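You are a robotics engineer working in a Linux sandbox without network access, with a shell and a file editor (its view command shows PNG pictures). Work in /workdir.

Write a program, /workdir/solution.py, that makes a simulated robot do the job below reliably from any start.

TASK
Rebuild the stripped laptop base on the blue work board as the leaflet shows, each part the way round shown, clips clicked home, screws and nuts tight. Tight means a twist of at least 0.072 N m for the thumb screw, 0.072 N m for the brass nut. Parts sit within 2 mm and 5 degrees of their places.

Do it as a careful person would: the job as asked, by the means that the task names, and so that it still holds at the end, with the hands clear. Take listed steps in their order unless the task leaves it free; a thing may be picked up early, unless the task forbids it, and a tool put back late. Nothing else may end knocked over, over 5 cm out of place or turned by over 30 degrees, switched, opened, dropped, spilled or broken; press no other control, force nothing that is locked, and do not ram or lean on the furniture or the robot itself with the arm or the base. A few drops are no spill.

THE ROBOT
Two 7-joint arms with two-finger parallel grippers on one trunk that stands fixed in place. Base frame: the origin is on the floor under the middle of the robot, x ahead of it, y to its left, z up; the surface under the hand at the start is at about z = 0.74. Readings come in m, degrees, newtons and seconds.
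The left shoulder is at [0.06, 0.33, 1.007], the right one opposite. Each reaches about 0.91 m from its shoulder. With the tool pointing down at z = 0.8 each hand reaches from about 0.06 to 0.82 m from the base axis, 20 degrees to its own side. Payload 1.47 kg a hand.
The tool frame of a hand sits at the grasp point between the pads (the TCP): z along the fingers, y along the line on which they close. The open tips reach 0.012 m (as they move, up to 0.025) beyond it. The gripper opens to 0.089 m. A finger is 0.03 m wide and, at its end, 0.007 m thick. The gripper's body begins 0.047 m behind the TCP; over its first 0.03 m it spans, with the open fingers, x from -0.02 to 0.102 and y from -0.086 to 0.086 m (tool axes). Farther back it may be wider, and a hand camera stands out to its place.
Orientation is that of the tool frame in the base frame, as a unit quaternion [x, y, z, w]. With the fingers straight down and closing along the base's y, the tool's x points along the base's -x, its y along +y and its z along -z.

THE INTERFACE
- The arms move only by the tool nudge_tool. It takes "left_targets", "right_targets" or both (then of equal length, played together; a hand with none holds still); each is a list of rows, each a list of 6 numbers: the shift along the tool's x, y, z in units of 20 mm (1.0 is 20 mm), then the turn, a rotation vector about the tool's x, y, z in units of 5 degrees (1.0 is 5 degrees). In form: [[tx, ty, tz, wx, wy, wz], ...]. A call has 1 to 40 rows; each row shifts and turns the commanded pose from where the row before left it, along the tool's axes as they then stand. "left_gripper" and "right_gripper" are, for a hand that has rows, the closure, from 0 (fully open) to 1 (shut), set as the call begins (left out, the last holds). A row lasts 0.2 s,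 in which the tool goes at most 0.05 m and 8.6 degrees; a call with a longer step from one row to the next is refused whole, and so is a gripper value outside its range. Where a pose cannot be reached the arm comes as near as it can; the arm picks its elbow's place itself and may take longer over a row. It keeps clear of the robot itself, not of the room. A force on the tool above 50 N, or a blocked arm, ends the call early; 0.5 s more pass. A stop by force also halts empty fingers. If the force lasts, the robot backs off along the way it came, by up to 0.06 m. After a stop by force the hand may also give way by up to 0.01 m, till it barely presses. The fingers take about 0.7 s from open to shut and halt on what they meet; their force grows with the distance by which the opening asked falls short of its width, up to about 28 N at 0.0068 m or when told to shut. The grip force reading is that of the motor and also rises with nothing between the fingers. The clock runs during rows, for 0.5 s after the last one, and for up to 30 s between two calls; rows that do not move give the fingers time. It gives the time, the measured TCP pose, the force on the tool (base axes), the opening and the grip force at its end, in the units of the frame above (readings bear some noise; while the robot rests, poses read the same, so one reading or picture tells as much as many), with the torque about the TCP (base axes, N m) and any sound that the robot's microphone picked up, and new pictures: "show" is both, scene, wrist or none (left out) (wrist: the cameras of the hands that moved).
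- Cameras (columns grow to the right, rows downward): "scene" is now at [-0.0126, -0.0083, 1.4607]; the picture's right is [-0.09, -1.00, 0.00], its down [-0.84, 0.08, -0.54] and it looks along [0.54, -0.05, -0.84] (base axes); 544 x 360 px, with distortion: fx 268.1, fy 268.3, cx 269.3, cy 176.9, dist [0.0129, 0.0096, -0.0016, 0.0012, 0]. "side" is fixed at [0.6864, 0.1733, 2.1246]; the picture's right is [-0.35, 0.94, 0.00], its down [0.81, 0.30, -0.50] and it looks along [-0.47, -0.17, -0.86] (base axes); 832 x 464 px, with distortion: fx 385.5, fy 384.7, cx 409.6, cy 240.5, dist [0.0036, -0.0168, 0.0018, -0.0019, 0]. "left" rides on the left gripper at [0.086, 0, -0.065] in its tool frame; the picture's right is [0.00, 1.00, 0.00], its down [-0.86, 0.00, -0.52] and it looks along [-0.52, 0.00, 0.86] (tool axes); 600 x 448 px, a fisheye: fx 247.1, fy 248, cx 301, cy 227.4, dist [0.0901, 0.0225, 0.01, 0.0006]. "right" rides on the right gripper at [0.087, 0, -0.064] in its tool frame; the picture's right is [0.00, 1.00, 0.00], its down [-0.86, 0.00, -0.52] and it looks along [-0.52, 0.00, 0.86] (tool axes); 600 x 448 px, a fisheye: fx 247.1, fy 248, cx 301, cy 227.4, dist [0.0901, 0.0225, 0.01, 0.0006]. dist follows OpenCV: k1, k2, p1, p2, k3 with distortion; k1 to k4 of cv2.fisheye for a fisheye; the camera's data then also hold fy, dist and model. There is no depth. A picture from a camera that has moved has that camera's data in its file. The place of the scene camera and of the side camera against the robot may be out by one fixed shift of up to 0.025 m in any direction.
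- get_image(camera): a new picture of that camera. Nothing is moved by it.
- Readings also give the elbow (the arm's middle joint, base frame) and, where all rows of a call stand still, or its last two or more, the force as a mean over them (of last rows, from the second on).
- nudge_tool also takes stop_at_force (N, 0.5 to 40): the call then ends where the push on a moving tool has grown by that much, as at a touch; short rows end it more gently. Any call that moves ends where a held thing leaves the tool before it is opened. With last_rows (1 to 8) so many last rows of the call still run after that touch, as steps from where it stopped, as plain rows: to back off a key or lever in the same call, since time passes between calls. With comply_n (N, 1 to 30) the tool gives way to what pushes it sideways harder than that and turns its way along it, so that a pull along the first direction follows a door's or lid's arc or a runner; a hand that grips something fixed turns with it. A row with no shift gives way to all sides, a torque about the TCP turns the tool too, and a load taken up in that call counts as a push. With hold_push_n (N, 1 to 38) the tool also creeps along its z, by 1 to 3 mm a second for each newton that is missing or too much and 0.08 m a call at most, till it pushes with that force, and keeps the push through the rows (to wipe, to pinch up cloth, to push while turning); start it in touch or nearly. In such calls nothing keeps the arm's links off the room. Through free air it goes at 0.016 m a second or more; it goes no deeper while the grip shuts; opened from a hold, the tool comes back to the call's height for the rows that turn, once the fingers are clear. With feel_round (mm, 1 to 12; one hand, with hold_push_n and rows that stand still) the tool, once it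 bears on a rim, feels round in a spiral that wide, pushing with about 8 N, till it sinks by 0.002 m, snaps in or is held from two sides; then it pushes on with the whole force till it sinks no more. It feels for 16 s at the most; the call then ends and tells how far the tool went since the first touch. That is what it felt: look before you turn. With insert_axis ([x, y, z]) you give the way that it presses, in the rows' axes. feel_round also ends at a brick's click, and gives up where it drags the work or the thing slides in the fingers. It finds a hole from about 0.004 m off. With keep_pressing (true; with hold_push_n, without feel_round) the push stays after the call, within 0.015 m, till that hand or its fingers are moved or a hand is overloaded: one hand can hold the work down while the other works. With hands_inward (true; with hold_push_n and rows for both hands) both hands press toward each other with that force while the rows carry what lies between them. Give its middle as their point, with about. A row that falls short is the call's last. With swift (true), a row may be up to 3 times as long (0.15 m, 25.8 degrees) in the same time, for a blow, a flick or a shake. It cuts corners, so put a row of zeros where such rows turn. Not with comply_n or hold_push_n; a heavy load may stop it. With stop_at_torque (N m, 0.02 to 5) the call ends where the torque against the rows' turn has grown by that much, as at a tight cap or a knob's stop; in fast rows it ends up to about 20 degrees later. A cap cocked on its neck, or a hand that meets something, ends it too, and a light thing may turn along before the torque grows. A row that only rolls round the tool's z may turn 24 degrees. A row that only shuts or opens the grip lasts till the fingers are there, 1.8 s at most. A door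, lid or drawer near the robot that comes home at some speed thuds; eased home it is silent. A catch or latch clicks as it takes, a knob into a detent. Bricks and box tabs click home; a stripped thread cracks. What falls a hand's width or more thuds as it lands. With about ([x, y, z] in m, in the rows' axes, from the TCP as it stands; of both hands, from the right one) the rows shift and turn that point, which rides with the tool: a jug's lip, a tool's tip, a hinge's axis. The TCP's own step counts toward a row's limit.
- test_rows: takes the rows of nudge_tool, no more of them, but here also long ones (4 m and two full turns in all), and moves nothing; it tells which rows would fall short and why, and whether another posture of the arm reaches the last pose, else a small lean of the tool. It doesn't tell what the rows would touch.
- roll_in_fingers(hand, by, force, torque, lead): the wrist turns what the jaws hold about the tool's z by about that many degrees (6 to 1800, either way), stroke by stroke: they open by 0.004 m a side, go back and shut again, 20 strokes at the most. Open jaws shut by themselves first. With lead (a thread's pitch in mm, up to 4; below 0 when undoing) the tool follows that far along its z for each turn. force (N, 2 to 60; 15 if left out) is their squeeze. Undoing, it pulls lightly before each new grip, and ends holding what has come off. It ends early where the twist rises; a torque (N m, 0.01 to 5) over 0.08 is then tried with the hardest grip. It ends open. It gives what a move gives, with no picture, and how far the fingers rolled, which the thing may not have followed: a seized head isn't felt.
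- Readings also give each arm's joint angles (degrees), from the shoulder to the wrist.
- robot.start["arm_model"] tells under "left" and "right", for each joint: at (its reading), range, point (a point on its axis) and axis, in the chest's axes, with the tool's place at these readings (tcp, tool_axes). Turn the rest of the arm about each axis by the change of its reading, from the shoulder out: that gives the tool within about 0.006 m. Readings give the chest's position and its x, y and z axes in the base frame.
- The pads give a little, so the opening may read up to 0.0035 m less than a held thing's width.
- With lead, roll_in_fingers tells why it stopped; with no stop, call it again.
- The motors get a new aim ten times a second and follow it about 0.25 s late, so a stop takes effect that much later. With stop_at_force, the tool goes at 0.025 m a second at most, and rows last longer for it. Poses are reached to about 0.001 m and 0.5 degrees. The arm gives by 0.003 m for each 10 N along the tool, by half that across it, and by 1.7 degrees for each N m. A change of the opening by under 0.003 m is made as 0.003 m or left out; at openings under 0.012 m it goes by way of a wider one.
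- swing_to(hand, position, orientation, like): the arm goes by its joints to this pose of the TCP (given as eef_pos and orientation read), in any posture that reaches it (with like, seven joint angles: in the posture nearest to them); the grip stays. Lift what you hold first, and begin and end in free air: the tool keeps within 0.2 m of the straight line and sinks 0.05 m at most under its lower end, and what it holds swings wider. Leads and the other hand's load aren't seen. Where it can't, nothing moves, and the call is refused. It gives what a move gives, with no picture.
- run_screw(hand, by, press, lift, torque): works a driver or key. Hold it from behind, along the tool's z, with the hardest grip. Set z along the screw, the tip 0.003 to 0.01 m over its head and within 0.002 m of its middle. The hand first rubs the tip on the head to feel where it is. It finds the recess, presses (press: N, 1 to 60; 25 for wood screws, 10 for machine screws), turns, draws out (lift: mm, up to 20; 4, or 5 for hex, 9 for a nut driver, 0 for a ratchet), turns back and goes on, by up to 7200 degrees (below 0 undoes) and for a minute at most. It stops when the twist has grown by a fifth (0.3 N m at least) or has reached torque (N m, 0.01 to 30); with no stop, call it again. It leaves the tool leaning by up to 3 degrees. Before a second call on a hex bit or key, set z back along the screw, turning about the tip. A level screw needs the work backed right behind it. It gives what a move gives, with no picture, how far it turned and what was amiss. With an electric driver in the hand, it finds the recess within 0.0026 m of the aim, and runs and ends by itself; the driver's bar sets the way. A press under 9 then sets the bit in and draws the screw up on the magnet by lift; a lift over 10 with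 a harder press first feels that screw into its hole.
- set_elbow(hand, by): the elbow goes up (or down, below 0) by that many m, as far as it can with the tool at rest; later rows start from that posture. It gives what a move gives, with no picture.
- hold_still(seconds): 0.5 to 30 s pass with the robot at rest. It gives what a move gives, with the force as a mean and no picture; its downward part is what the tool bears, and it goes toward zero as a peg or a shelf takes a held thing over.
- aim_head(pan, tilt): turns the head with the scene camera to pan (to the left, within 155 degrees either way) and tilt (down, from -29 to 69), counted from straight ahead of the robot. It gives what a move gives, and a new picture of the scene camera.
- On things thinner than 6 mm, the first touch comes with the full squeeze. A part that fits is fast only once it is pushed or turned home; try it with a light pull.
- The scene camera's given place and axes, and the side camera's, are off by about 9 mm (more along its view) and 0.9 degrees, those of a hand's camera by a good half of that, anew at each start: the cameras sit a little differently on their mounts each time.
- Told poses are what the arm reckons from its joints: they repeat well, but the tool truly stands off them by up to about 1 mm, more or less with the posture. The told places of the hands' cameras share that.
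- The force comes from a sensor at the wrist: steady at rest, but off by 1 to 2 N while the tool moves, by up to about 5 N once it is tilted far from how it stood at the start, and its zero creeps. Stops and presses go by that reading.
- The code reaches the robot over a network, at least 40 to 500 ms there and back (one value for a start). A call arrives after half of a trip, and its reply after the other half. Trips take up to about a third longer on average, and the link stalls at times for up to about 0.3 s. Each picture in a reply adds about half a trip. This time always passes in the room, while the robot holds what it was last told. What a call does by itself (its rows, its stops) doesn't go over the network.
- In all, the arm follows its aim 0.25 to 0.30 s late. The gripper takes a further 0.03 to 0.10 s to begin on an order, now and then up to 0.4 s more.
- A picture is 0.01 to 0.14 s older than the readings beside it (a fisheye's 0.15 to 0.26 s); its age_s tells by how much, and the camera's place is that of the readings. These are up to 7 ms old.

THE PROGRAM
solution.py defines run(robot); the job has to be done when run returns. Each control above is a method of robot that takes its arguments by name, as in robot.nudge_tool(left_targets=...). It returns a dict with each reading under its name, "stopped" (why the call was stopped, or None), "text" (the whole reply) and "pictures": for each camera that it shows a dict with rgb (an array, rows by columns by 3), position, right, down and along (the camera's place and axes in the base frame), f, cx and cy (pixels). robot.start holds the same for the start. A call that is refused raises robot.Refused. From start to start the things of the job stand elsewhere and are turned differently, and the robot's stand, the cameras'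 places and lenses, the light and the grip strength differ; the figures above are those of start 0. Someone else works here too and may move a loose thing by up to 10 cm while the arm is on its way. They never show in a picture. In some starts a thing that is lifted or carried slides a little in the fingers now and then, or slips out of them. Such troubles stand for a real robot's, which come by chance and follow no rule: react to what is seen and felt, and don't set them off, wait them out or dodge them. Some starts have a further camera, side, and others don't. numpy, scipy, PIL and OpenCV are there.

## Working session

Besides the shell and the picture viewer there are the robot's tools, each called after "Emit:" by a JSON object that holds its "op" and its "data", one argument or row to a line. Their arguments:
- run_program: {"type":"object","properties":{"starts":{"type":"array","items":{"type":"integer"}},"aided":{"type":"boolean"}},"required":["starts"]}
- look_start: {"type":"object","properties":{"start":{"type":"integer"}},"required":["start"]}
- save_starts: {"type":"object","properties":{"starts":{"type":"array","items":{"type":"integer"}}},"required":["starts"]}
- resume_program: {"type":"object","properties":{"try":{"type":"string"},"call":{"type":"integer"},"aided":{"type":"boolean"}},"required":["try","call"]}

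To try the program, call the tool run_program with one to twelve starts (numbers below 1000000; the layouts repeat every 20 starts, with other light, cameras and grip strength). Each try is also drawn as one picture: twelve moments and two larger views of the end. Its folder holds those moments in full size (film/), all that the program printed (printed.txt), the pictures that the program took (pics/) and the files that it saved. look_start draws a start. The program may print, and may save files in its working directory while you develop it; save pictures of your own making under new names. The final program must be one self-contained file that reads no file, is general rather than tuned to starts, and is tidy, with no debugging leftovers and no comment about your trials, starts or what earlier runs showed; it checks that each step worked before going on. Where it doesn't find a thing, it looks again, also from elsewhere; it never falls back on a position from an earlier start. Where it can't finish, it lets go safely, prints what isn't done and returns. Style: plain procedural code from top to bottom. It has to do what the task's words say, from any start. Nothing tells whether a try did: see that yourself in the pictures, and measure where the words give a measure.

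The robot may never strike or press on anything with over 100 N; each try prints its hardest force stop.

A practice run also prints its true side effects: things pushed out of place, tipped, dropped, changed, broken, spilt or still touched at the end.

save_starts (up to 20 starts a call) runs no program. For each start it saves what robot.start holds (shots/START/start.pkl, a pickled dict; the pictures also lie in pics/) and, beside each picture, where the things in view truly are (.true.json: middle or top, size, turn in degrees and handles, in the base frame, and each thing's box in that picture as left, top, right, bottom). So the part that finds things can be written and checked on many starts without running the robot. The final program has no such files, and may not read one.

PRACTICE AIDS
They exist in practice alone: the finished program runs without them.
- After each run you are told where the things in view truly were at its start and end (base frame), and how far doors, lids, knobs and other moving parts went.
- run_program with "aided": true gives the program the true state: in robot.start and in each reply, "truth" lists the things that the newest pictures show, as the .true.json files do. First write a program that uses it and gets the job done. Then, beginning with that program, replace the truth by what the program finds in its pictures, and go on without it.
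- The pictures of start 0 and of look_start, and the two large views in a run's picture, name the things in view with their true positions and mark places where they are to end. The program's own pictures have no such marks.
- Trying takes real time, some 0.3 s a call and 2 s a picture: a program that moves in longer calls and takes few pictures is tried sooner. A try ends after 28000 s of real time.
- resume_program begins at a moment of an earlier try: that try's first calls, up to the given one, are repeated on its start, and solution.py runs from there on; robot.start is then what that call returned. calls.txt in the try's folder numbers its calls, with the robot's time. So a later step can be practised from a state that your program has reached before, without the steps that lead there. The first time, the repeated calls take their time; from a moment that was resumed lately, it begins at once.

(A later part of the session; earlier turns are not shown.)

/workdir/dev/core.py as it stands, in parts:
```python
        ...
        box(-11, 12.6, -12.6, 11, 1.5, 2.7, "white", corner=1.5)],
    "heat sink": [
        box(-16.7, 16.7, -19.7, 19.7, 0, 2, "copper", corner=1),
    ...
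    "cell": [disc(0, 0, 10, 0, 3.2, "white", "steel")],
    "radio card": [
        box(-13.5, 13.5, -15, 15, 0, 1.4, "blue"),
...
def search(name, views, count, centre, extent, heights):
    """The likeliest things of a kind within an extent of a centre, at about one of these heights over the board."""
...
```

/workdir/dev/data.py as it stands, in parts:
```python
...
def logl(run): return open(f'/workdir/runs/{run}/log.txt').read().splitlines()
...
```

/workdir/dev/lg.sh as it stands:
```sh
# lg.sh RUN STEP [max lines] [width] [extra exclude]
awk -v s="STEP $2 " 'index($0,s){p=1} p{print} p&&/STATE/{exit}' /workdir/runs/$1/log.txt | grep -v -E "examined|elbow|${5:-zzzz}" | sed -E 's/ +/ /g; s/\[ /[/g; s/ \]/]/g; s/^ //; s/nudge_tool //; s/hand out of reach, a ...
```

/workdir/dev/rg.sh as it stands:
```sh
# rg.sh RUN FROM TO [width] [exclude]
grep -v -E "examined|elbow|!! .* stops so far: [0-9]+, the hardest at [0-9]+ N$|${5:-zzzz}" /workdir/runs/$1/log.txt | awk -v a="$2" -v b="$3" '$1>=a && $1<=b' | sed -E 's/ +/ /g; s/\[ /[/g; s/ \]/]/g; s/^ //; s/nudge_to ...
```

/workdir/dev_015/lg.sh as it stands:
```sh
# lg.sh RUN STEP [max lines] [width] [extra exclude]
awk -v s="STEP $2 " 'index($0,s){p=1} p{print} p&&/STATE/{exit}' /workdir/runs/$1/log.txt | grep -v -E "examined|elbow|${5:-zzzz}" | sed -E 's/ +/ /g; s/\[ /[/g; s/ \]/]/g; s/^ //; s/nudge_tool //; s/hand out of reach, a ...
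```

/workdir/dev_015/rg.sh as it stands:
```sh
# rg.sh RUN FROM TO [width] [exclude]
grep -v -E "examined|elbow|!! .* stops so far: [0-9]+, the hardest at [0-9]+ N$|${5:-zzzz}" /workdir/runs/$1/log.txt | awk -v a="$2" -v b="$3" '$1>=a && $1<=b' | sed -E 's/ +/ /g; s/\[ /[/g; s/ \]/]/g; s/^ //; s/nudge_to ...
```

View /workdir/runs/017_start156/film.png

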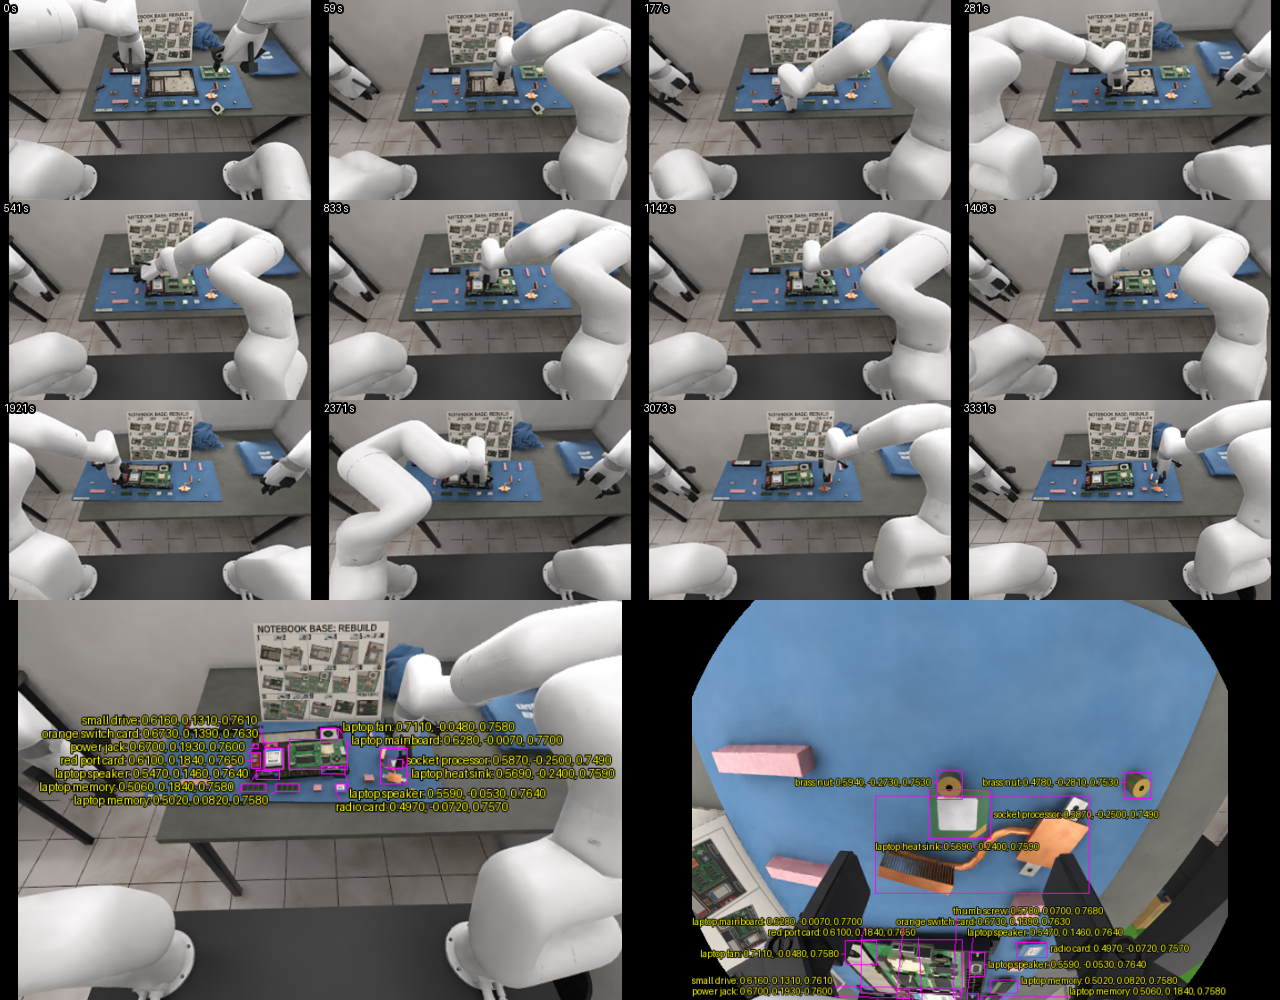

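```bash
cd /workdir/dev; sh lg.sh 017_start156 8 400 150 "in hand|preload|pinched|stroke|plan |UNWIND" | cut -d' ' -f1,2,4- | head -75
```

```text
231 p086 STEP 8 screw
239 p089 down 0.11 [-0.08 0.16 -0.11] 24.10 [0.7 0.1 0.]
240 p089 shut [[-0.02 -0.25 0.11] r[-0.1 0.1 -0.1]] 14.80 [1. 0.3 -0.4] 22.7
244 p090 laid [0.63 0.13 -0.41] [0.4 0.5 -0.3]
255 p093 down -0.26 [0.27 0.01 0.26] 21.60 [-0.8 0. 0.5]
256 p093 shut [[-0.32 0.07 -0.16] r[0.3 0.2 0.2]] 12.30 [-0.7 0. 0.] 17.1
262 p095 offered [7.82 -0.45 1.59] 0.47 [[-43.69 0.52 -38.33] r[0. 0.6 -0.2]]
264 p096 offered [3. -0.12 1.75] 0.65 [[0.12 -0.53 -17.4] r[-0.5 0.1 0.]]
266 p096 down 0.48 [1.06 0.5 -0.48] 19.90 [-0.5 -1.6 1.2]
267 p096 shut [[-1.16 -0.41 0.68] r[-0. 0.2 0.2]] 12.30 [-0.8 -2.2 2.5] 20.2
278 p099 slip 0.32 0.31 [-1.27 -0.12 1.34] [-0.04 0.7 0.01]
278 p099 host mainboard [0.11 -0.37 -0.36] [-0.03 0.04 0.04] 0.52
279 p099 touch [[-0.05 0.24 2.69] r[-0. 0.1 -0.1]] [0.7 0.5 -0.2] [-0.1 0.1 -0.02] 12.30
280 p099 turned [[0.14 0.41 2.] r[0. -0.5 -104.8]] [4.8 3.4 -1.2] [-0.02 0.09 0.01]
281 p099 pulled [[-0.26 -0.04 1.7] r[0.2 -0.1 -104.7]] [4.7 2.2 -6.3]
286 p099 set None -1.64 [0.7 0.6 -0.5] [59.5 31.8 -31.7 110.7 23.7 44.1 104.]
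294 p099 !! stopped in row 8 (right hand): the torque grew by the amount asked; 
296 p099 sweep 9 40 133
298 p099 set None -1.35 [0.4 0.4 -0.2] [52.3 29.9 -24.7 111.1 17.9 42.8 80.3]
299 p099 back 133.80 [0.5 0.5 -0.9] [-0.08 0.08 -0.02]
300 p099 edge 92.37 [-0.69 -0.52 -0.26] 12.30 [0.1 -1.3 0.4] [-0.04 0.15 -0.01]
301 p099 back 133.81 [1.1 0.8 -0.5] [-0.13 0.16 -0.02]
302 p099 edge 92.68 [-0.25 0.37 -0.16] 12.30 [-1.2 0.7 -0.2] [-0.05 0.15 0.01]
303 p099 back 133.48 [0.9 0.5 -0.7] [-0.09 0.13 -0.02]
304 p099 edge 92.61 [0.05 -0.23 -0.43] 12.30 [-0.7 1.4 -0.2] [-0.07 0.16 0.01]
305 p099 back 133.54 [0.6 0.4 -0.8] [-0.08 0.08 -0.02]
306 p099 edge 92.27 [0. -0.41 0.84] 12.00 [1.2 -1.5 3.] [-0.11 0.08 -0.02]
307 p099 back 133.75 [0.6 0.3 -0.3] [-0.07 0.09 -0.01]
308 p099 edge 92.24 [-0.51 -0.01 -0.33] 12.00 [2. 0.8 -0.4] [-0.05 0.1 -0.02]
309 p099 back 133.57 [0.9 0.4 -0.2] [-0.07 0.13 -0.02]
310 p099 edge 92.39 [-0.19 -0.02 0.28] 12.00 [-0.9 -1.2 2.4] [-0.07 0.08 -0.01]
311 p099 back 133.74 [0.7 0.4 -0.1] [-0.06 0.09 -0.02]
312 p099 edge 92.34 [-0.39 -0.62 -0.52] 12.30 [-2.5 -1.1 0.8] [-0.12 0.12 0.06]
313 p099 back 133.80 [0.5 0.4 -0.1] [-0.07 0.07 -0.02]
314 p099 edge 92.91 [-0.61 -0.14 -0.51] 12.30 [-1.2 0.3 0.1] [-0.05 0.15 0.]
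315 p099 back 133.36 [0.6 0. -0.6] [-0.03 0.09 -0.03]
316 p099 edge 91.95 [-0.15 -0.19 -0.23] 12.30 [0.7 0.6 -0.9] [-0.05 0.12 0.]
317 p099 back 133.68 [0.8 0.4 -0.2] [-0.07 0.12 -0.02]
318 p099 edge 92.66 [-0.55 -0.03 -0.09] 12.30 [1. -1.7 -0.1] [-0.1 0.09 -0.01]
319 p099 back 133.48 [0.7 0.3 0.] [-0.06 0.09 -0.01]
320 p099 edge 92.35 [-0.3 0.29 0.24] 12.30 [1.8 -1.6 0.] [-0.05 0.14 -0.01]
321 p099 back 133.97 [0.9 1.2 -0.2] [-0.17 0.13 -0.02]
322 p099 edge 92.50 [-0.27 0.18 -0.33] 12.30 [0.7 1.2 -0.2] [-0.02 0.15 -0.02]
323 p099 back 133.49 [0.8 0.5 -0.7] [-0.09 0.11 -0.01]
324 p099 edge 92.30 [-0.4 -0.31 -0.18] 12.30 [-1.6 0.7 0.6] [-0.11 0.11 0.05]
325 p099 back 134.05 [0.9 0.4 -0.6] [-0.07 0.15 -0.03]
326 p099 edge 92.66 [-0.25 0.17 0.1] 12.30 [-2.4 0.5 0.6] [-0.12 0.15 0.1]
327 p099 back 133.23 [0.4 0.4 -0.1] [-0.08 0.06 -0.01]
328 p099 edge 92.21 [-0.41 -0.31 -0.38] 12.00 [0.1 0.3 -0.1] [0.01 0.15 0.03]
329 p099 back 133.73 [0.9 0.5 -0.4] [-0.08 0.12 -0.01]
330 p099 edge 92.44 [-0.19 0.58 -0.11] 12.30 [1.2 0.2 -0.3] [-0.04 0.12 0.]
331 p099 back 133.58 [0.9 0.3 0.] [-0.06 0.14 -0.02]
332 p099 edge 92.38 [-0.09 -0.02 0.07] 12.30 [-0.2 1.7 -0.9] [-0.11 0.12 0.02]
333 p099 back 133.54 [0.6 0.1 -0.5] [-0.03 0.09 -0.01]
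334 p099 edge 92.62 [-0.25 -0.33 -0.11] 12.30 [-2. -0.2 0.2] [-0.05 0.13 0.03]
335 p099 back 133.76 [0.9 0.5 -0.1] [-0.1 0.14 -0.02]
336 p099 edge 92.43 [-0.37 -0.72 -0.13] 12.30 [-1.3 0.5 0.3] [-0.05 0.12 0.04]
337 p099 back 133.53 [1. 0.4 -0.5] [-0.08 0.14 -0.01]
338 p099 edge 92.26 [-0.11 0.39 -0.03] 12.30 [-0.5 0.8 -0.3] [-0.06 0.06 0.01]
339 p099 back 133.86 [0. 0.4 0.] [-0.06 0. -0.02]
340 p099 edge 92.47 [-0.17 -0.12 -0.13] 12.30 [-1.1 0.6 0.2] [-0.05 0.1 0.02]
341 p099 back 133.78 [0.7 0.2 -0.6] [-0.06 0.1 -0.01]
342 p099 edge 92.57 [-0.25 -0.83 -0.19] 12.30 [-0.2 0.7 0.6] [-0.09 0.14 0.02]
343 p099 back 133.75 [0.7 0.6 -0.7] [-0.09 0.11 -0.01]
344 p099 edge 92.54 [0.13 0.78 -0.42] 12.30 [0.2 0.9 -0.6] [-0.06 0.18 0.04]
345 p099 back 133.33 [0.5 0.5 -0.6] [-0.1 0.08 -0.01]
346 p099 edge 92.09 [-0.03 0.4 -0.38] 12.30 [0.9 1.1 -0.6] [-0.07 0.05 0.03]
347 p099 back 133.65 [0.6 0.7 -0.4] [-0.12 0.09 -0.02]
348 p099 edge 92.35 [0.2 0.49 0.28] 12.30 [0.1 0.4 -0.3] [-0.03 0.08 0.03]
349 p099 back 133.50 [0.4 0.5 -0.2] [-0.09 0.06 -0.01]
350 p099 edge 92.29 [-0.2 -0.31 -0.17] 12.30 [0.4 0.6 -0.3] [-0.05 -0.01 0.08]
351 p099 back 133.83 [0.4 0.3 -0.6] [-0.06 0.06 -0.01]
352 p099 edge 92.37 [-0.39 -0.32 -0.32] 12.30 [-0.1 0.2 -0.4] [-0.04 0.08 0.03]
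353 p099 back 133.66 [0.2 0.5 -0.5] [-0.1 0.04 0.]
354 p099 edge 92.30 [0. -0.11 0.58] 12.30 [1.1 0.4 -0.2] [-0.02 0.06 0.03]
```

```bash
cd /workdir/dev; sh rg.sh 017_start156 286 297 150 | cut -d' ' -f1,4-; echo ...; sh rg.sh 017_start156 360 760 150 "in hand|preload|pinched|stroke|UNWIND| back | edge " | cut -d' ' -f1,2,4- | head -70
```

```text
286 set None -1.64 [0.7 0.6 -0.5] [59.5 31.8 -31.7 110.7 23.7 44.1 104.]
288 stroke 50.05 [-0.42 -0.39 -0.54] 12.30 [0.4 0.1 -0.4] [0.01 0.1 -0.01]
290 stroke 49.83 [-0.42 0.31 -0.34] 12.00 [-0.2 0.7 -0.2] [-0.12 0.12 0.01]
292 stroke 49.83 [-0.32 0.31 -0.24] 12.30 [0.3 0.5 -0.4] [-0.1 0.1 -0.01]
294 !! the torque grew by the amount asked; 
294 stroke 199.22 [-0.52 -0.09 -0.24] 12.00 [0.3 0.9 -0.2] [-0.08 0.11 0.]
296 sweep 9 40 133
...
370 p099 set the force on the tool changed by as much as was asked; the commanded pose now lies on the row's line, as far along as the tool got 
377 p099 set the force on the tool changed by as much as was asked; the commanded pose now lies on the row's line, as far along as the tool got 
387 p099 sweep 9 40 133
389 p099 set None -2.45 [-0.4 0.6 0.5] [49.5 29.2 -21.5 111.6 15.4 41.8 82.1]
461 p099 set the force on the tool changed by as much as was asked; the commanded pose now lies on the row's line, as far along as the tool got
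470 p101 plan right put [[-0. 0. 31.43] r[127 127 -0.]] 21.30 0.01 False False
472 p102 plan right put [[0. 0. 31.43] r[-127 127 -0.]] 21.30 1.01 False False
474 p103 plan right hand over [[-0. -0. -20.03] r[-0. 0. 30.]] 21.37 0.79 False False
476 p104 AGAIN
482 p107 change [517.57 -54.35 761.6] 0.57
486 p109 change [526.18 24.42 758.67] 0.16
490 p111 plan right hand over [[0.03 -21.44 -10.4] r[-69.3 69.2 69.3]] 21.37 0.29 False False
492 p112 plan right hand over [[-0.18 -21.44 -10.4] r[-68.9 69.5 68.9]] 21.37 0.27 False False
494 p112 down 0.26 [0.39 0.5 -0.26] 21.30 [0.7 0.5 0.]
495 p112 shut [[-0.39 -0.5 0.26] r[0.1 0.1 -0.2]] 4.50 [0.7 0.4 -0.1] 0
501 p114 plan right hand over [[0. -0. -20.03] r[-0. -0. 90.]] 21.37 0.80 False False
503 p115 plan right hand over [[0. -21.44 -10.4] r[-69.3 69.3 69.3]] 21.37 7.25 False False
505 p116 plan right hand over [[-0.21 -21.44 -10.4] r[-68.9 69.6 68.9]] 21.37 7.26 False False
507 p116 down 0.36 [0.23 -0.32 -0.36] 22.10 [-0.4 0.5 -0.2]
508 p116 shut [[-0.12 0.13 0.06] r[-0. 0.2 0.]] 3.60 [0.3 0.2 -0.6] 0
514 p118 plan right hand over [[-0. -0. -20.03] r[0. 0. 90.]] 21.37 0.79 False False
516 p119 plan right hand over [[-0. -21.44 -10.4] r[-69.3 69.3 69.3]] 21.37 14.20 False False
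518 p120 AGAIN
523 p122 plan left hand over [[-0.22 -21.44 -10.4] r[-68.9 69.6 68.9]] 21.37 14.91 False False
525 p123 plan left hand over [[-0.37 -21.44 -10.4] r[-68.6 69.7 68.6]] 21.37 14.29 False False
527 p123 down -0.03 [0.06 0.59 0.03] 21.30 [-1.6 0.4 -0.8]
528 p123 shut [[-0.29 -0.31 -0.32] r[-0.1 -0.1 -0.1]] 4.50 [-1.3 0.4 -0.8] 0.1
530 p123 change [469.81 94.32 750.88] 0.16
535 p125 plan right move [[-6. -21.79 2.2] r[-90. -0. 0.]] 23.80 28.02 False False
537 p126 AGAIN
549 p132 found screw [[527.73 -63.09 766.23] r[-84.9 65.7 76.8]] 0.79
549 p132 found screw [[557.87 60.75 769.96] r[97.9 48.4 -93.6]] 0.64
558 p136 found screw [[348.77 143.85 746.93] r[-27.3 85. 27.9]] 0.66
566 p140 found screw [[521.34 -55.09 765.71] r[48.4 80.3 -48.2]] 1.64
583 p148 found screw [[580.88 -221. 772.61] r[-64.7 73.8 62.4]] 1.15
592 p152 found screw [[347.72 270.13 746.62] r[-7.7 89.6 7.9]] 0.56
600 p156 found screw [[628.83 443.81 746.7] r[67.2 70.3 -67.1]] 0.54
600 p156 found screw [[491.75 439.92 749.92] r[-85.6 -151.4 -0.]] 0.51
609 p160 found screw [[473.24 -323.78 753.68] r[111.3 18.1 -122.3]] 0.68
622 p166 plan left put [[0. -0. 31.43] r[127 -127 0.]] 21.30 0.71 False False
624 p167 plan left hand over [[-0. 0. -20.03] r[0. 0. 30.]] 21.37 1.13 False False
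626 p168 AGAIN
631 p170 plan right move [[8.73 -8.59 19.67] r[-32.4 -141.4 -27.8]] 22.76 29.41 False False
633 p171 plan right move [[8.6 -8.17 19.84] r[-33.3 -142.1 -26.]] 22.64 29.28 False False
635 p171 down -0.27 [-0.15 0.15 0.27] 22.40 [0.4 0.9 -0.6]
636 p171 shut [[0.29 0.03 0.13] r[0.1 -0.1 -0.2]] 12.30 [0.1 1.1 -0.4] 28.1
639 p172 !! right OOR: row 12 (row 12: the arm is stretched; short by 0.018 m and 4 degrees)
640 p172 !! right OOR: row 2 (row 2: the arm is stretched; short by 0.019 m and 0 degrees) | the held thing left the tool; 
642 p172 !! right OOR: row 5 (row 5: the arm is stretched; short by 0.004 m and 4 degrees)
642 p172 LOST screw [[584.42 125.8 790.74] r[10.3 -12.7 165.8]] 5.30
644 p173 change [589.99 -11.72 761.24] 0.90
648 p175 change [425.05 -42.01 750.49] 0.89
653 p177 plan left move [[-10. -31.27 5.7] r[-90. 0. -0.]] 16.80 63.58 True True
655 p178 plan left move [[16.71 -29.44 5.7] r[-90. 0.5 -0.5]] 16.80 52.28 False False
657 p179 plan left move [[-5.28 29.63 5.7] r[89.7 7.9 7.9]] 16.80 36.45 False False
659 p180 plan left move [[-26.44 -21.35 5.7] r[-88. 22.4 -22.4]] 16.80 60.92 True True
662 p180 down -2.84 [-0.09 0.19 2.84] 16.80 [-0.9 0.7 -0.5]
663 p180 shut [[0.09 -0.19 -2.74] r[0. -0.1 0.1]] 0.00 [-1. 0.6 -0.6] 22.7
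669 p182 plan left put [[-0. -0. 31.43] r[-127 -127 -0.]] 21.30 71.94 False True
671 p183 plan left put [[0. 0. 31.43] r[127 -127 0.]] 21.30 75.08 False True
673 p184 plan left move [[0.46 -31.57 5.61] r[-90. -0.7 0.7]] 16.80 73.05 True True
675 p185 plan left put [[0. 0. 31.43] r[127 -127 0.]] 21.30 74.83 False True
678 p185 down -0.71 [-0.44 0.24 0.71] 21.30 [-0.7 0.9 -0.9]
679 p185 shut [[0.43 -0.14 -0.61] r[0. 0.3 0.2]] 4.50 [-1. 0.9 -0.7] 0.1
685 p187 plan left move [[-7.53 -31.1 5.7] r[-90. 2.2 -2.2]] 16.80 39.19 True False
687 p188 plan left move [[-7.55 29.11 5.7] r[89.5 11.4 11.4]] 16.80 36.19 False False
689 p189 plan left move [[10.24 -15.71 28.45] r[155.4 -89.9 -7.5]] 19.79 79.34 False True
691 p190 plan left put [[-0. -0. 33.32] r[127 -127 -0.]] 21.30 28.89 True True
694 p190 down -2.35 [-0.09 -0.04 2.35] 21.30 [-1. 0.8 -0.6]
695 p190 shut [[-0.54 0.37 -2.25] r[-0. 0. -0.]] 4.50 [-0.8 0.7 -0.5] 0.1
```

```bash
cd /workdir/dev; cat > t.py <<'E'
from data import *
for d in sorted(glob.glob('/workdir/runs/017_*')):
    r=d.split('/')[-1]; L=logl(r); step=None; out={}
    for l in L:
        m=re.search(r'STEP (\d+)',l)
        if m: step=int(m[1])
        w=l.split()
        if step in (8,9) and w[3] in ('edge','stroke','sweep','rolled','turned'):
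            o=out.setdefault(step,[])
            if w[3]=='edge': mz=float(re.findall(r'\[(.*?)\]',l)[-1].split()[2]); o.append(f'{float(w[4]):.0f}/{100*mz:.0f}')
            elif w[3]=='stroke': o.append(f'S{310-float(w[4]):.0f}')
            elif w[3]=='sweep': o.append(f'<{w[4]}>')
            elif w[3]=='rolled': o.append('R')
    g=[float(l.split()[-1]) for l in L if ' shut ' in l]
    print(r[-3:],'grip',np.median(g),' '.join(out.get(8,[])[:9]),'|',' '.join(out.get(9,[])[:44]))
E
python t.py
```

```text
140 grip 21.8 S141 R S260 S113 R S260 S260 S261 S89 | S260 S260 S260 <9> 90/-2 90/0 90/0 90/2 90/-2 90/-1 90/-1 90/1 90/1 90/3 90/-2 90/2 16/-3 90/3 25/-1 90/4 90/4 90/1 90/8 6/0 90/6 11/-2 6/-3 11/0
142 grip 21.6 S260 S260 S260 S260 S260 S260 S260 S61 R | S260 S260 S260 <-9> 91/1 90/-2 91/-1 91/-2 91/0 91/3 91/4 91/0 91/-1 91/1 91/-2 91/-1 91/2 91/2 S260 <-9> 8/3
144 grip 24.0 S260 S260 S260 S260 S260 S260 S260 S48 R | S260 S260 S125 <9> 87/0 87/2 87/0 87/0 87/0 87/0 87/-1 87/0 87/-2 87/2 87/0 87/0 87/-3 87/2 87/4 87/6 34/-3 87/3 87/4 13/-2 10/-4 86/2 13/-6 12/-3 11/-4
145 grip 21.55 S260 S260 S260 S260 <9> 93/3 92/2 93/0 92/-2 | 
147 grip 20.85 S260 S260 S260 S260 S260 S260 S261 S67 R | S260 S260 S260 <9> 87/2 87/0 87/0 87/0 87/-1 87/3 87/1 87/0 87/0 87/2 87/0 87/0 29/-1 61/0 9/1 35/-1 14/0
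148 grip 20.95 S260 S260 S260 S260 S260 S260 S260 S260 R | S260 S260 S260 <9> 87/0 87/0 87/-2 87/1 87/-4 87/-1 87/-2 87/-1 87/-3 87/-1 S260 <9> 87/2 28/-3 61/-2 87/3 6/-3 33/-4 5/-2
149 grip 27.0 S260 S260 S260 S260 S260 S260 S260 S45 R | S260 S260 S260 <9> 87/-1 87/-1 87/-3 87/-2 88/-3 87/0 87/-2 87/-1 88/-1 87/-2 87/-3 87/2 87/4 64/-3 7/-1 87/-3 87/-3 87/2 8/-2 S260 <9> 11/-3 87/-1 15/-3 16/-1 15/-3
152 grip 21.6 S260 S260 S260 S260 S260 S260 S260 S260 R | S261 S260 S261 <9> 87/-2 87/-1 87/-2 88/-2 87/-2 87/-2 87/1 87/-2 87/3 87/-1 87/-1 88/5 87/5 31/-1 87/1 87/1 41/-1 69/-1 87/0 44/4 13/0 13/-1
154 grip 22.2  | S260 S260 S260 <9> 90/6 90/7 90/4 90/8 90/8 90/4 90/5 90/8 90/5 90/4
155 grip 26.8 S260 S260 S260 S260 S260 S260 S260 S260 R | S260 S261 <9> 87/2 87/0 87/-1 87/0 87/3 87/-1 87/0 87/3 87/1 87/2 87/1 87/2 88/1 87/0 87/0 87/5 13/-1 17/0 14/-3
156 grip 19.55 S260 S260 S260 S111 <9> 92/-1 93/1 93/1 92/-2 | 
158 grip 21.35 S260 S260 S260 S260 S260 S260 S260 S260 R | S260 S260 S260 <9> 87/-4 87/-3 87/-4 87/-2 87/-3 87/-4 87/-4 87/-5 87/-4 87/-4 87/-1 87/2 87/-1 30/-7 27/-7 87/0 32/-5 6/-4 87/-4 11/-5 9/-4 8/-6
```

```bash
cd /workdir/dev; sh lg.sh 017_start142 9 400 150 "in hand|preload|pinched|UNWIND| back |found|change" | cut -d' ' -f1,2,4- | sed 's/the force on the tool changed by as much as was asked.*/TOUCH/' | tail -n +22 | head -52
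```

```text
382 p120 down 0.25 [-0.19 0.31 -0.25] 21.60 [0.1 0. -0.4]
383 p120 shut [[0.19 -0.12 0.67] r[-0.2 0.2 0.]] 12.40 [0.9 -0.1 0.3] 21.3
389 p123 slip 0.21 0.39 [-1.49 -0.19 -0.75] [0.07 -0.89 -0.01]
389 p123 host mainboard [0.25 -0.12 0.01] [0.04 -0. 0.06] 0.53
390 p123 touch [[-0.19 -0.1 2.6] r[0.1 0.1 0.1]] [0.1 0.6 0.3] [-0.06 -0.06 -0.03] 12.40
391 p123 turned [[-0.79 -0.68 0.5] r[-0. -0.3 -104.8]] [1.1 0.9 3.3] [-0.03 -0.03 -0.02]
392 p123 pulled [[0.7 -0.04 -2.5] r[-0.2 -0. -105.1]] [-0.1 0.6 0.]
398 p125 host mainboard [-0.31 0.09 -0.17] [-0.11 0.01 -0.01] 0.59
398 p125 CHECK screw [[4.76 -0.49 -0.02] r[0.4 0.4 59.9]] 0.24 -1.16 TRUE [29. -60. 15.] yaw -16.0 tilt 90
402 p127 plan right move [[0.19 -30.08 5.7] r[-90. -0.3 0.3]] 16.80 36.66 False False
404 p128 plan right move [[16.91 -24.23 4.8] r[-90. 0.2 -0.2]] 18.60 31.76 False False
406 p129 plan right move [[16.67 -24.37 4.8] r[-90. 0.6 -0.6]] 18.60 31.74 False False
408 p129 down 0.24 [0.34 -0.26 -0.24] 18.70 [0. 0.8 0.3]
409 p129 shut [[-0.33 0.26 0.14] r[-0.3 0.2 0.]] 10.00 [0. 0.3 0.1] 28.1
413 p130 laid [-0.22 -0.32 -0.16] [0.4 0.1 0.1]
419 p132 plan right hand over [[-0.36 -21.44 -10.4] r[-68.6 69.7 68.6]] 21.37 8.93 False False
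421 p133 plan right hand over [[-0.58 -21.44 -10.4] r[-68.1 70. 68.1]] 21.37 8.32 False False
423 p133 down 0.19 [-0.4 0.57 -0.19] 21.60 [0.1 0.1 -0.2]
424 p133 shut [[0.36 -0.47 0.19] r[0. -0.2 0.1]] 12.40 [0.3 0.1 -0.2] 27.8
430 p135 offered [5.08 -0.51 -1.27] 0.71 [[-46.64 0.18 -34.93] r[-0. 0.3 0.3]]
432 p136 offered [1.62 -0.38 -2.34] 0.56 [[-1.27 -0.1 -18.07] r[0.2 0.2 0.4]]
434 p136 down 0.11 [0.1 0.18 -0.11] 19.90 [-0.9 -0.5 0.5]
435 p136 shut [[-0.18 -0.18 0.17] r[0.1 0.3 0.]] 12.40 [-1.2 -0.4 0.7] 18.4
446 p139 slip 0.41 0.41 [2.11 0.02 -1.75] [0.01 0.15 -0.]
446 p139 host mainboard [-1.22 -1.61 0.22] [-0.04 0.04 -0.1] 0.46
447 p139 !! stopped in row 8 (left hand): the held thing left the tool; 
447 p139 touch [[0.51 1.39 6.25] r[-0.2 0.5 0.2]] [-0.3 -0.4 1.6] [0.09 -0.12 0.01] 4.30
452 p141 host mainboard [0.89 0.16 -0.18] [0.07 0.02 -0.01] 0.40
452 p141 CHECK screw [[0.39 -0.15 1.75] r[-0.3 -0.9 -179.9]] 0.52 4.17 TRUE [28. -66. 14.] yaw 75.0 tilt 0
456 p141 stroke 49.98 [0.19 0.28 -0.7] 12.00 [-1.2 2.4 0.3] [0.07 -0.06 0.01]
458 p141 stroke 49.72 [0.39 0.58 -0.3] 12.40 [-0.4 0.8 0.2] [0.09 -0.12 0.]
460 p141 stroke 49.97 [0.39 0.38 -0.7] 12.40 [-1.1 1.7 0.5] [0.06 -0.11 0.]
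462 p141 sweep -9 61 151
464 p141 set None 0.38 [-1.2 0. 2.9] [26.4 61.8 21. 53.9 -19.9 67.5 -66.7]
466 p141 edge 90.59 [-0.36 0.09 0.66] 12.40 [0.2 0.5 3.2] [0.09 -0.08 0.01]
468 p141 edge 90.49 [0.45 -0.33 -0.74] 12.40 [-2.5 1.4 0.5] [0.05 -0.06 -0.02]
470 p141 edge 90.69 [0.13 -0.49 0.38] 12.00 [-2.4 -0.7 2.7] [0.08 -0.03 -0.01]
472 p141 edge 90.80 [-0.38 -0.18 -0.61] 12.00 [-2.1 1.7 0.9] [0.09 -0.08 -0.02]
474 p141 edge 90.53 [0.75 0.07 -0.27] 12.00 [-1.9 1.6 0.3] [0.04 -0.04 0.]
476 p141 !! stopped in row 14 (left hand): the torque grew by the amount asked; 
476 p141 edge 90.61 [-1.17 -0.79 1.36] 12.00 [-0.5 0.4 1.3] [-0.09 -0.08 0.03]
478 p141 edge 90.61 [0.04 -0.01 -0.03] 12.00 [0.7 -0.9 1.] [0.04 -0.06 0.04]
480 p141 edge 90.80 [-0.38 -0.08 -0.28] 12.00 [-3. 0.4 0.7] [0. -0.05 0.]
482 p141 edge 90.70 [-0.07 -0.19 -0.58] 12.00 [-3.8 0.9 0.5] [0.09 -0.02 -0.01]
484 p141 edge 90.66 [-0.67 -0.39 -0.08] 12.00 [-3.6 0. 3.8] [0.05 0.04 0.01]
486 p141 edge 90.56 [-0.56 -0.21 -0.61] 12.00 [-3.1 0.7 0.3] [0.07 -0.08 -0.02]
488 p141 edge 90.58 [-0.06 -0.31 -0.61] 12.00 [-3.1 1.5 0.4] [0.13 -0.06 -0.01]
490 p141 edge 90.56 [-0.56 -0.21 -0.7] 12.00 [-2.2 -0.6 0.5] [0.04 -0.07 0.02]
492 p141 edge 90.84 [-0.68 -1.36 3.2] 4.00 [-1.2 -1.1 5.] [0.06 -0.02 0.02]
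498 p141 stroke 50.00 [0.49 -0.22 0.6] 10.00 [-0.2 -0.4 1.5] [0.08 -0.07 0.01]
500 p141 sweep -9 61 151
504 p141 !! stopped in row 4 (left hand): the held thing left the tool; 
```

```bash
cd /workdir/dev; sh lg.sh 017_start148 6 400 150 "in hand|preload|pinched|UNWIND| back |found|change" | cut -d' ' -f1,2,4- | head -50
```

```text
180 p070 STEP 6 jack
192 p076 plan left move [[0. 0. 34.89] r[-0. 180. -0.]] 25.00 29.17 False False
194 p077 plan left move [[0. 0. 34.89] r[-0. 180. -0.]] 25.00 28.48 False False
196 p077 down 0.19 [-0.39 0.56 -0.19] 24.80 [0. -0.4 -0.1]
197 p077 shut [[0.36 -0.46 0.29] r[-0.2 0.1 0.1]] 15.80 [-0.6 -0.5 0.1] 20.3
201 p078 laid [-0.62 -0.26 -0.04] [-0.2 -0.2 0.7]
207 p080 plan left put [[0. -9. 33.26] r[127.3 127.3 0.]] 23 2.32 False False
209 p081 plan left put [[0. -9. 33.26] r[127.3 127.3 -0.]] 23 2.33 False False
211 p081 down -0.09 [0.08 0.28 0.09] 23.10 [0.1 -0.3 0.2]
212 p081 shut [[0.06 -0.31 -0.29] r[-0. -0.1 0.2]] 13.90 [0.1 -0.2 0.2] 18.5
218 p084 slip 0.26 0.41 [-1.36 -0.72 2.12] [-0.02 -1.3 0.06]
218 p084 host base [-0.74 0.09 0.23] [0. -0.02 0.12] 0.46
219 p084 touch [[0.51 -0.13 0.24] r[0.1 0.1 0.]] [-2.8 0.1 6.2] [0.14 0.08 0.01] 13.90
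224 p086 host base [0.13 0.02 -0.17] [-0.05 -0.03 -0.07] 0.54
224 p086 CHECK jack [[0.07 -0.05 0.62] r[-0.1 -0.4 1.7]] 0.34 0.87 TRUE [36. 139. 8.] yaw -90.0 tilt 0
274 p111 AGAIN
289 p117 plan right move [[0. -27.96 23.51] r[-69.3 69.3 69.3]] 23.00 73.74 True True
291 p118 plan right move [[17. -27.91 6.5] r[0. 127.3 127.3]] 22.00 72.76 True True
293 p119 plan right move [[17. -27.92 6.5] r[0. -127.3 -127.3]] 22.00 74.59 True True
295 p119 down 5.88 [0.22 0.03 -5.88] 21.50 [-0.5 -0.1 0.7]
308 p125 plan right move [[-0. -28. 23.51] r[-69.3 69.3 69.3]] 23.00 76.98 True True
311 p126 plan right hand over [[0. -27.95 -6.98] r[-69.3 69.3 69.3]] 23.00 57.29 True True
313 p127 plan right move [[-0. -27.91 23.51] r[-69.3 69.3 69.3]] 23.00 76.60 True True
315 p128 plan right hand over [[0. -27.83 -6.98] r[-69.3 69.3 69.3]] 23.00 56.93 True True
318 p128 down 5.66 [0.21 -0.42 -5.66] 22.80 [-0.3 0.2 0.8]
331 p134 plan right move [[0. -30.65 -10.49] r[-69.3 69.3 69.3]] 20.00 73.50 True True
333 p135 plan right move [[-0. -27.89 23.51] r[-69.3 69.3 69.3]] 23.00 73.60 True True
335 p136 plan right hand over [[0. -27.84 -6.98] r[-69.3 69.3 69.3]] 20.00 64.84 True True
337 p137 plan right hand over [[0. -27.89 -6.98] r[-69.3 69.3 69.3]] 20.00 61.92 True True
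339 p137 down 5.66 [0.56 -0.12 -5.66] 20.50 [-0.6 0.3 0.5]
472 p201 plan right move [[0. -30.64 -10.49] r[-69.3 69.3 69.3]] 20.00 73.49 True True
474 p202 plan right move [[0. -30.4 -10.49] r[-69.3 69.3 69.3]] 20.00 73.02 True True
476 p202 down 13.71 [0.13 0.02 -13.71] 20.10 [-0.1 0.5 0.6]
489 p208 plan right hand over [[0. -27.72 -6.98] r[-69.3 69.3 69.3]] 17.50 69.90 True True
491 p209 plan right hand over [[0. -27.6 -6.98] r[-69.3 69.3 69.3]] 17.50 70.29 True True
493 p209 down 5.96 [0.02 -0.54 -5.96] 18.20 [-0.3 0.6 0.5]
506 p215 plan right move [[0. -27.86 23.51] r[-69.3 69.3 69.3]] 23.00 73.73 True True
508 p216 plan right move [[-0. -27.92 23.51] r[-69.3 69.3 69.3]] 23.00 73.58 True True
510 p216 down 5.54 [-0.78 0.42 -5.54] 22.40 [-0.2 0.3 0.9]
523 p222 plan right hand over [[0. -27.84 -6.98] r[-69.3 69.3 69.3]] 17.50 81.01 True True
525 p223 plan right hand over [[0. -27.88 -6.98] r[-69.3 69.3 69.3]] 17.50 80.70 True True
527 p223 down 5.96 [-0.49 -0.57 -5.96] 17.20 [0. 0.6 0.7]
540 p229 plan right move [[-0. -28. 23.51] r[-69.3 69.3 69.3]] 20.00 81.43 True True
542 p230 plan right move [[0. -30.59 6.5] r[0. -127.3 -127.3]] 22.00 76.76 True True
544 p231 plan right move [[0. -27.94 23.51] r[-69.3 69.3 69.3]] 20.00 82.29 True True
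546 p232 plan right move [[0. -27.92 23.51] r[-69.3 69.3 69.3]] 20.00 81.29 True True
548 p232 down 5.74 [-0.6 0.29 -5.74] 20.50 [-0.3 0.4 0.4]
561 p238 plan right move [[-0.03 0.02 -22.28] r[0. 0. 90.]] 23.00 72.02 True True
563 p239 plan right move [[0. -28.44 6.5] r[-90. -0. 0.]] 22.00 83.68 False True
565 p239 down 15.87 [0.35 0.23 -15.87] 22.40 [-0.3 0.2 0.2]
```

```bash
cd /workdir/dev; sh lg.sh 017_start154 6 400 150 "in hand|preload|pinched|UNWIND| back |found|change|plan " | cut -d' ' -f1,2,4- | head -16; echo; grep -h "CHECK" ../runs/017_*/log.txt | sed -E 's/radio card/radio/; s/(port|switch) card/\1/; s/heat sink/sink/' | python -c "
import sys,re,collections
d=collections.defaultdict(list)
for l in sys.stdin:
    m=re.search(r'CHECK (\w+) .*\]\] (\S+) (\S+)',l); d[m[1]].append(f'{m[2][1:]}/{float(m[3]):.1f}')
for k,v in d.items(): print(k,' '.join(v[:16]))
"
```

```text
183 p070 STEP 6 jack
195 p075 down -0.02 [0.39 0.05 0.02] 25.20 [0.3 0.4 -0.2]
196 p075 shut [[-0.21 0.09 -0.12] r[-0. 0. -0.]] 16.40 [0.3 0.3 -0.2] 23.3
200 p076 laid [0.15 0.47 -0.31] [-0.1 0.3 -0.3]
210 p079 down 0.12 [0.16 -0.25 -0.12] 23.20 [0. 0.5 -0.8]
211 p079 shut [[-0.07 0.22 0.22] r[-0. -0. 0.1]] 14.00 [-0.1 0.3 -0.9] 23.7
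217 p082 slip 0.55 0.10 [-1.88 0.26 4.69] [-0.08 -0.82 0.11]
217 p082 host base [0.51 0.27 -0.03] [-0.01 0.01 -0.1] 0.56
218 p082 touch [[1.04 0.32 0.94] r[0. -0. -0.1]] [0.1 0.2 -0.6] [-0.02 0.01 -0.01] 14.00
223 p084 host base [0.06 -0.25 -0.2] [-0.01 -0.02 -0.03] 0.60
223 p084 CHECK jack [[-0.8 -2.22 2.39] r[0.7 1. 1.1]] 0.43 1.26 TRUE [36. 138. 9.] yaw -90.0 tilt 20
252 p098 !! left OOR: row 8 (row 8: joint 4 at its end ; short by 0.002 m and 8.0 degrees)
255 p098 !! left OOR: row 5 (row 5: joint 4 at its end ; short by 0.009 m and 3.0 degrees)
256 p099 AGAIN
309 p124 down 3.23 [0.18 -0.97 -3.23] 23.20 [-0.1 -0.2 -0.6]
328 p132 down 5.91 [-0.65 -0.07 -5.91] 24.80 [-0.2 0.1 -0.7]

fan .72/3.8 .72/3.8 .62/3.3 .60/3.7 .62/3.3 .64/3.3 .64/3.4 .72/4.0 .53/3.1 .71/3.6 .72/4.0 .71/4.0
speaker .81/3.1 .82/3.5 .75/3.5 .79/3.6 .66/2.9 .75/3.3 .82/3.7 .81/3.7 .81/3.8 .75/3.5 .80/3.2 .80/3.2 .65/2.1 .80/3.4 .75/3.4 .77/3.5
drive .63/4.4 .56/4.2 .63/4.4 .60/4.0 .55/3.9 .57/4.0 .64/4.5 .59/4.1 .53/3.8 .62/4.1 .56/3.9 .59/4.3
switch .64/2.8 .57/2.5 .65/2.9 .61/2.6 .62/2.7 .62/2.8 .61/2.7 .65/3.0 .68/3.1 .65/2.8 .64/2.8 .57/2.5
port .63/2.9 .63/3.0 .57/2.5 .62/2.9 .58/2.6 .64/2.9 .66/2.9 .59/2.5 .63/2.8 .73/3.3 .67/2.9 .61/2.6
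jack .47/1.8 .72/3.9 .52/2.1 .45/1.8 .39/1.5 .34/0.9 .65/2.9 .63/3.1 .43/1.3 .67/3.5 .59/2.4 .58/2.4
mainboard .56/3.2 .53/3.0 .46/2.9 .45/2.4 .50/2.8 .49/2.8 .54/3.2 .51/3.2 .46/2.9 .55/3.0 .50/2.9 .52/3.2
processor .78/5.4 .76/5.1 .74/5.0 .75/5.1 .75/5.0 .79/5.3 .79/5.3 .84/5.8 .72/4.8
sink .56/3.6 .58/3.4 .52/3.5 .56/3.4 .49/2.5 .58/3.5 .55/3.8 .57/3.4 .52/2.2
memory .75/3.4 .75/3.2 .67/3.1 .72/3.2 .67/2.7 .63/2.7 .56/2.1 .65/2.8 .56/2.3 .69/3.0 .64/2.6 .72/3.0 .65/2.7 .70/3.0 .73/3.2 .74/3.3
cell .70/5.1 .68/5.0 .64/4.9 .73/5.3 .76/5.3 .71/4.9 .80/5.6 .71/5.1 .71/5.3
radio .75/4.0 .73/4.0 .64/3.5 .67/3.8 .72/3.9 .64/3.1 .72/3.7 .73/4.0 .70/3.6
battery .75/4.9 .66/4.8 .66/4.7 .64/4.7 .76/4.7 .69/4.8 .75/5.1 .71/5.0 .74/5.0
screw .23/-3.1 .24/-1.2 .52/4.2 .62/3.7 .56/1.5 .26/-2.3 .59/4.2 .62/4.0
```

```bash
cd /workdir/dev; sh lg.sh 017_start154 8 400 140 "in hand|preload|pinched|UNWIND| back |found|plan | down |offered|host" | cut -d' ' -f1,2,4- | head -36
```

```text
850 p340 STEP 8 screw
859 p343 shut [[-0.27 0.17 0.49] r[0.1 0.1 -0.1]] 12.00 [0.8 -0.4 -0.7] 18.5
870 p346 shut [[-0.06 0.27 1.01] r[0.1 0. -0.1]] 12.00 [-0.2 3.7 1.8] 21.7
881 p349 slip 0.54 0.54 [-1.61 0.22 1.88] [0.06 0.02 -0.]
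882 p349 touch [[-0.09 0.88 3.1] r[-0. 0.1 -0.3]] [-0.7 0.2 0.1] [-0.01 -0.09 -0.03] 12.00
883 p349 turned [[0.16 -0.31 0.1] r[0.2 0. -104.8]] [0.4 -0.7 2.9] [-0.08 -0.11 -0.03]
884 p349 pulled [[0.63 0.41 -2.6] r[0.1 0.3 -104.9]] [-0.6 0. 0.]
890 p351 CHECK screw [[2.95 -1.43 1.68] r[0. 0.2 -90.2]] 0.26 -2.29 TRUE [-51. 26. 15.] yaw -72.0 tilt 90
900 p354 shut [[-0.1 0.38 0.38] r[0.1 -0.1 0.]] 14.80 [0.5 -0.7 -0.7] 21.3
904 p355 laid [-0.15 0.33 -0.81] [0.6 -1. -0.5]
916 p358 shut [[0.01 0.31 0.22] r[-0. 0.1 0.2]] 12.50 [-0.8 0.4 -0.2] 20.6
919 p359 !! left OOR: row 10 (row 10: the arm is stretched; short by 0.002 m and 8.0 degrees)
920 p359 !! left OOR: row 2 (row 2: the arm is stretched; short by 0.037 m and 0.0 degrees)
922 p359 !! left OOR: row 6 (row 6: the arm is stretched; short by 0.002 m and 4.0 degrees)
924 p359 !! right OOR: row 5 (row 5: the arm would meet the other arm; short by 0.008 m and 2.0 degrees)
927 p359 !! right OOR: row 4 (row 4: the arm would meet the other arm; short by 0.021 m and 8.0 degrees)
929 p360 !! right OOR: row 1 (row 1: the arm would meet the other arm; short by 0.021 m and 8.0 degrees)
932 p360 !! right OOR: row 2 (row 2: the arm would meet the other arm; short by 0.007 m and 3.0 degrees)
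934 p361 !! right OOR: row 1 (row 1: the arm would meet the other arm; short by 0.004 m and 2.0 degrees)
938 p361 laid [1.08 -1.64 -0.29] [-0.7 0.4 -0.2]
950 p364 shut [[-0.07 0.2 0.06] r[-0.1 0.2 0.]] 12.00 [0.4 -0.1 -0.3] 18.3
961 p367 shut [[0.61 -0.02 0.32] r[0.1 -0.2 -0.3]] 12.00 [-0.4 1. 0.6] 19.2
969 p368 !! stopped in row 18 (left hand): the held thing left the tool; 
969 p368 LOST screw [[482.91 -49.32 805.65] r[0.3 0.2 133.8]] 4.30
972 p369 change [454.59 -121.31 752.73] 0.72
981 p372 shut [[-0.03 0.04 1.08] r[0.1 0.4 -0.2]] 0.00 [0.6 -0.9 -0.6] 23.1
992 p375 shut [[-0.28 0.26 0.52] r[-0. 0.1 0.2]] 0.00 [0. 0.3 0.9] 22.5
1004 p378 drag -2.66 [-12. 0. 0.] [0.9 -1.2 2.]
1005 p378 dragged [-9.79 0.69 1.6] [2.8 -2.9 6.]
1016 p381 shut [[0.27 -0.15 -0.46] r[-0. -0. 0.2]] 0.00 [-0.8 0.2 0.] 21.0
1029 p385 shut [[-0.01 -0.17 -0.2] r[0.1 0.3 -0.]] 0.00 [-0.7 0.1 -0.3] 21.9
1042 p388 drag -2.08 [-41.57 24. 0.] [0.4 -1.9 4.2]
1043 p388 dragged [-37.97 24.05 -11.9] [7.3 -0.4 0.9]
1054 p391 shut [[-0.11 0.4 0.22] r[-0.1 -0.1 -0.1]] 0.00 [-0.8 1.6 1.7] 22.2
1066 p394 drag -1.93 [-33.94 33.94 0.] [-0.6 -0.1 1.7]
1067 p394 dragged [-31.7 31.12 -13.6] [1.2 -1.8 4.8]
```

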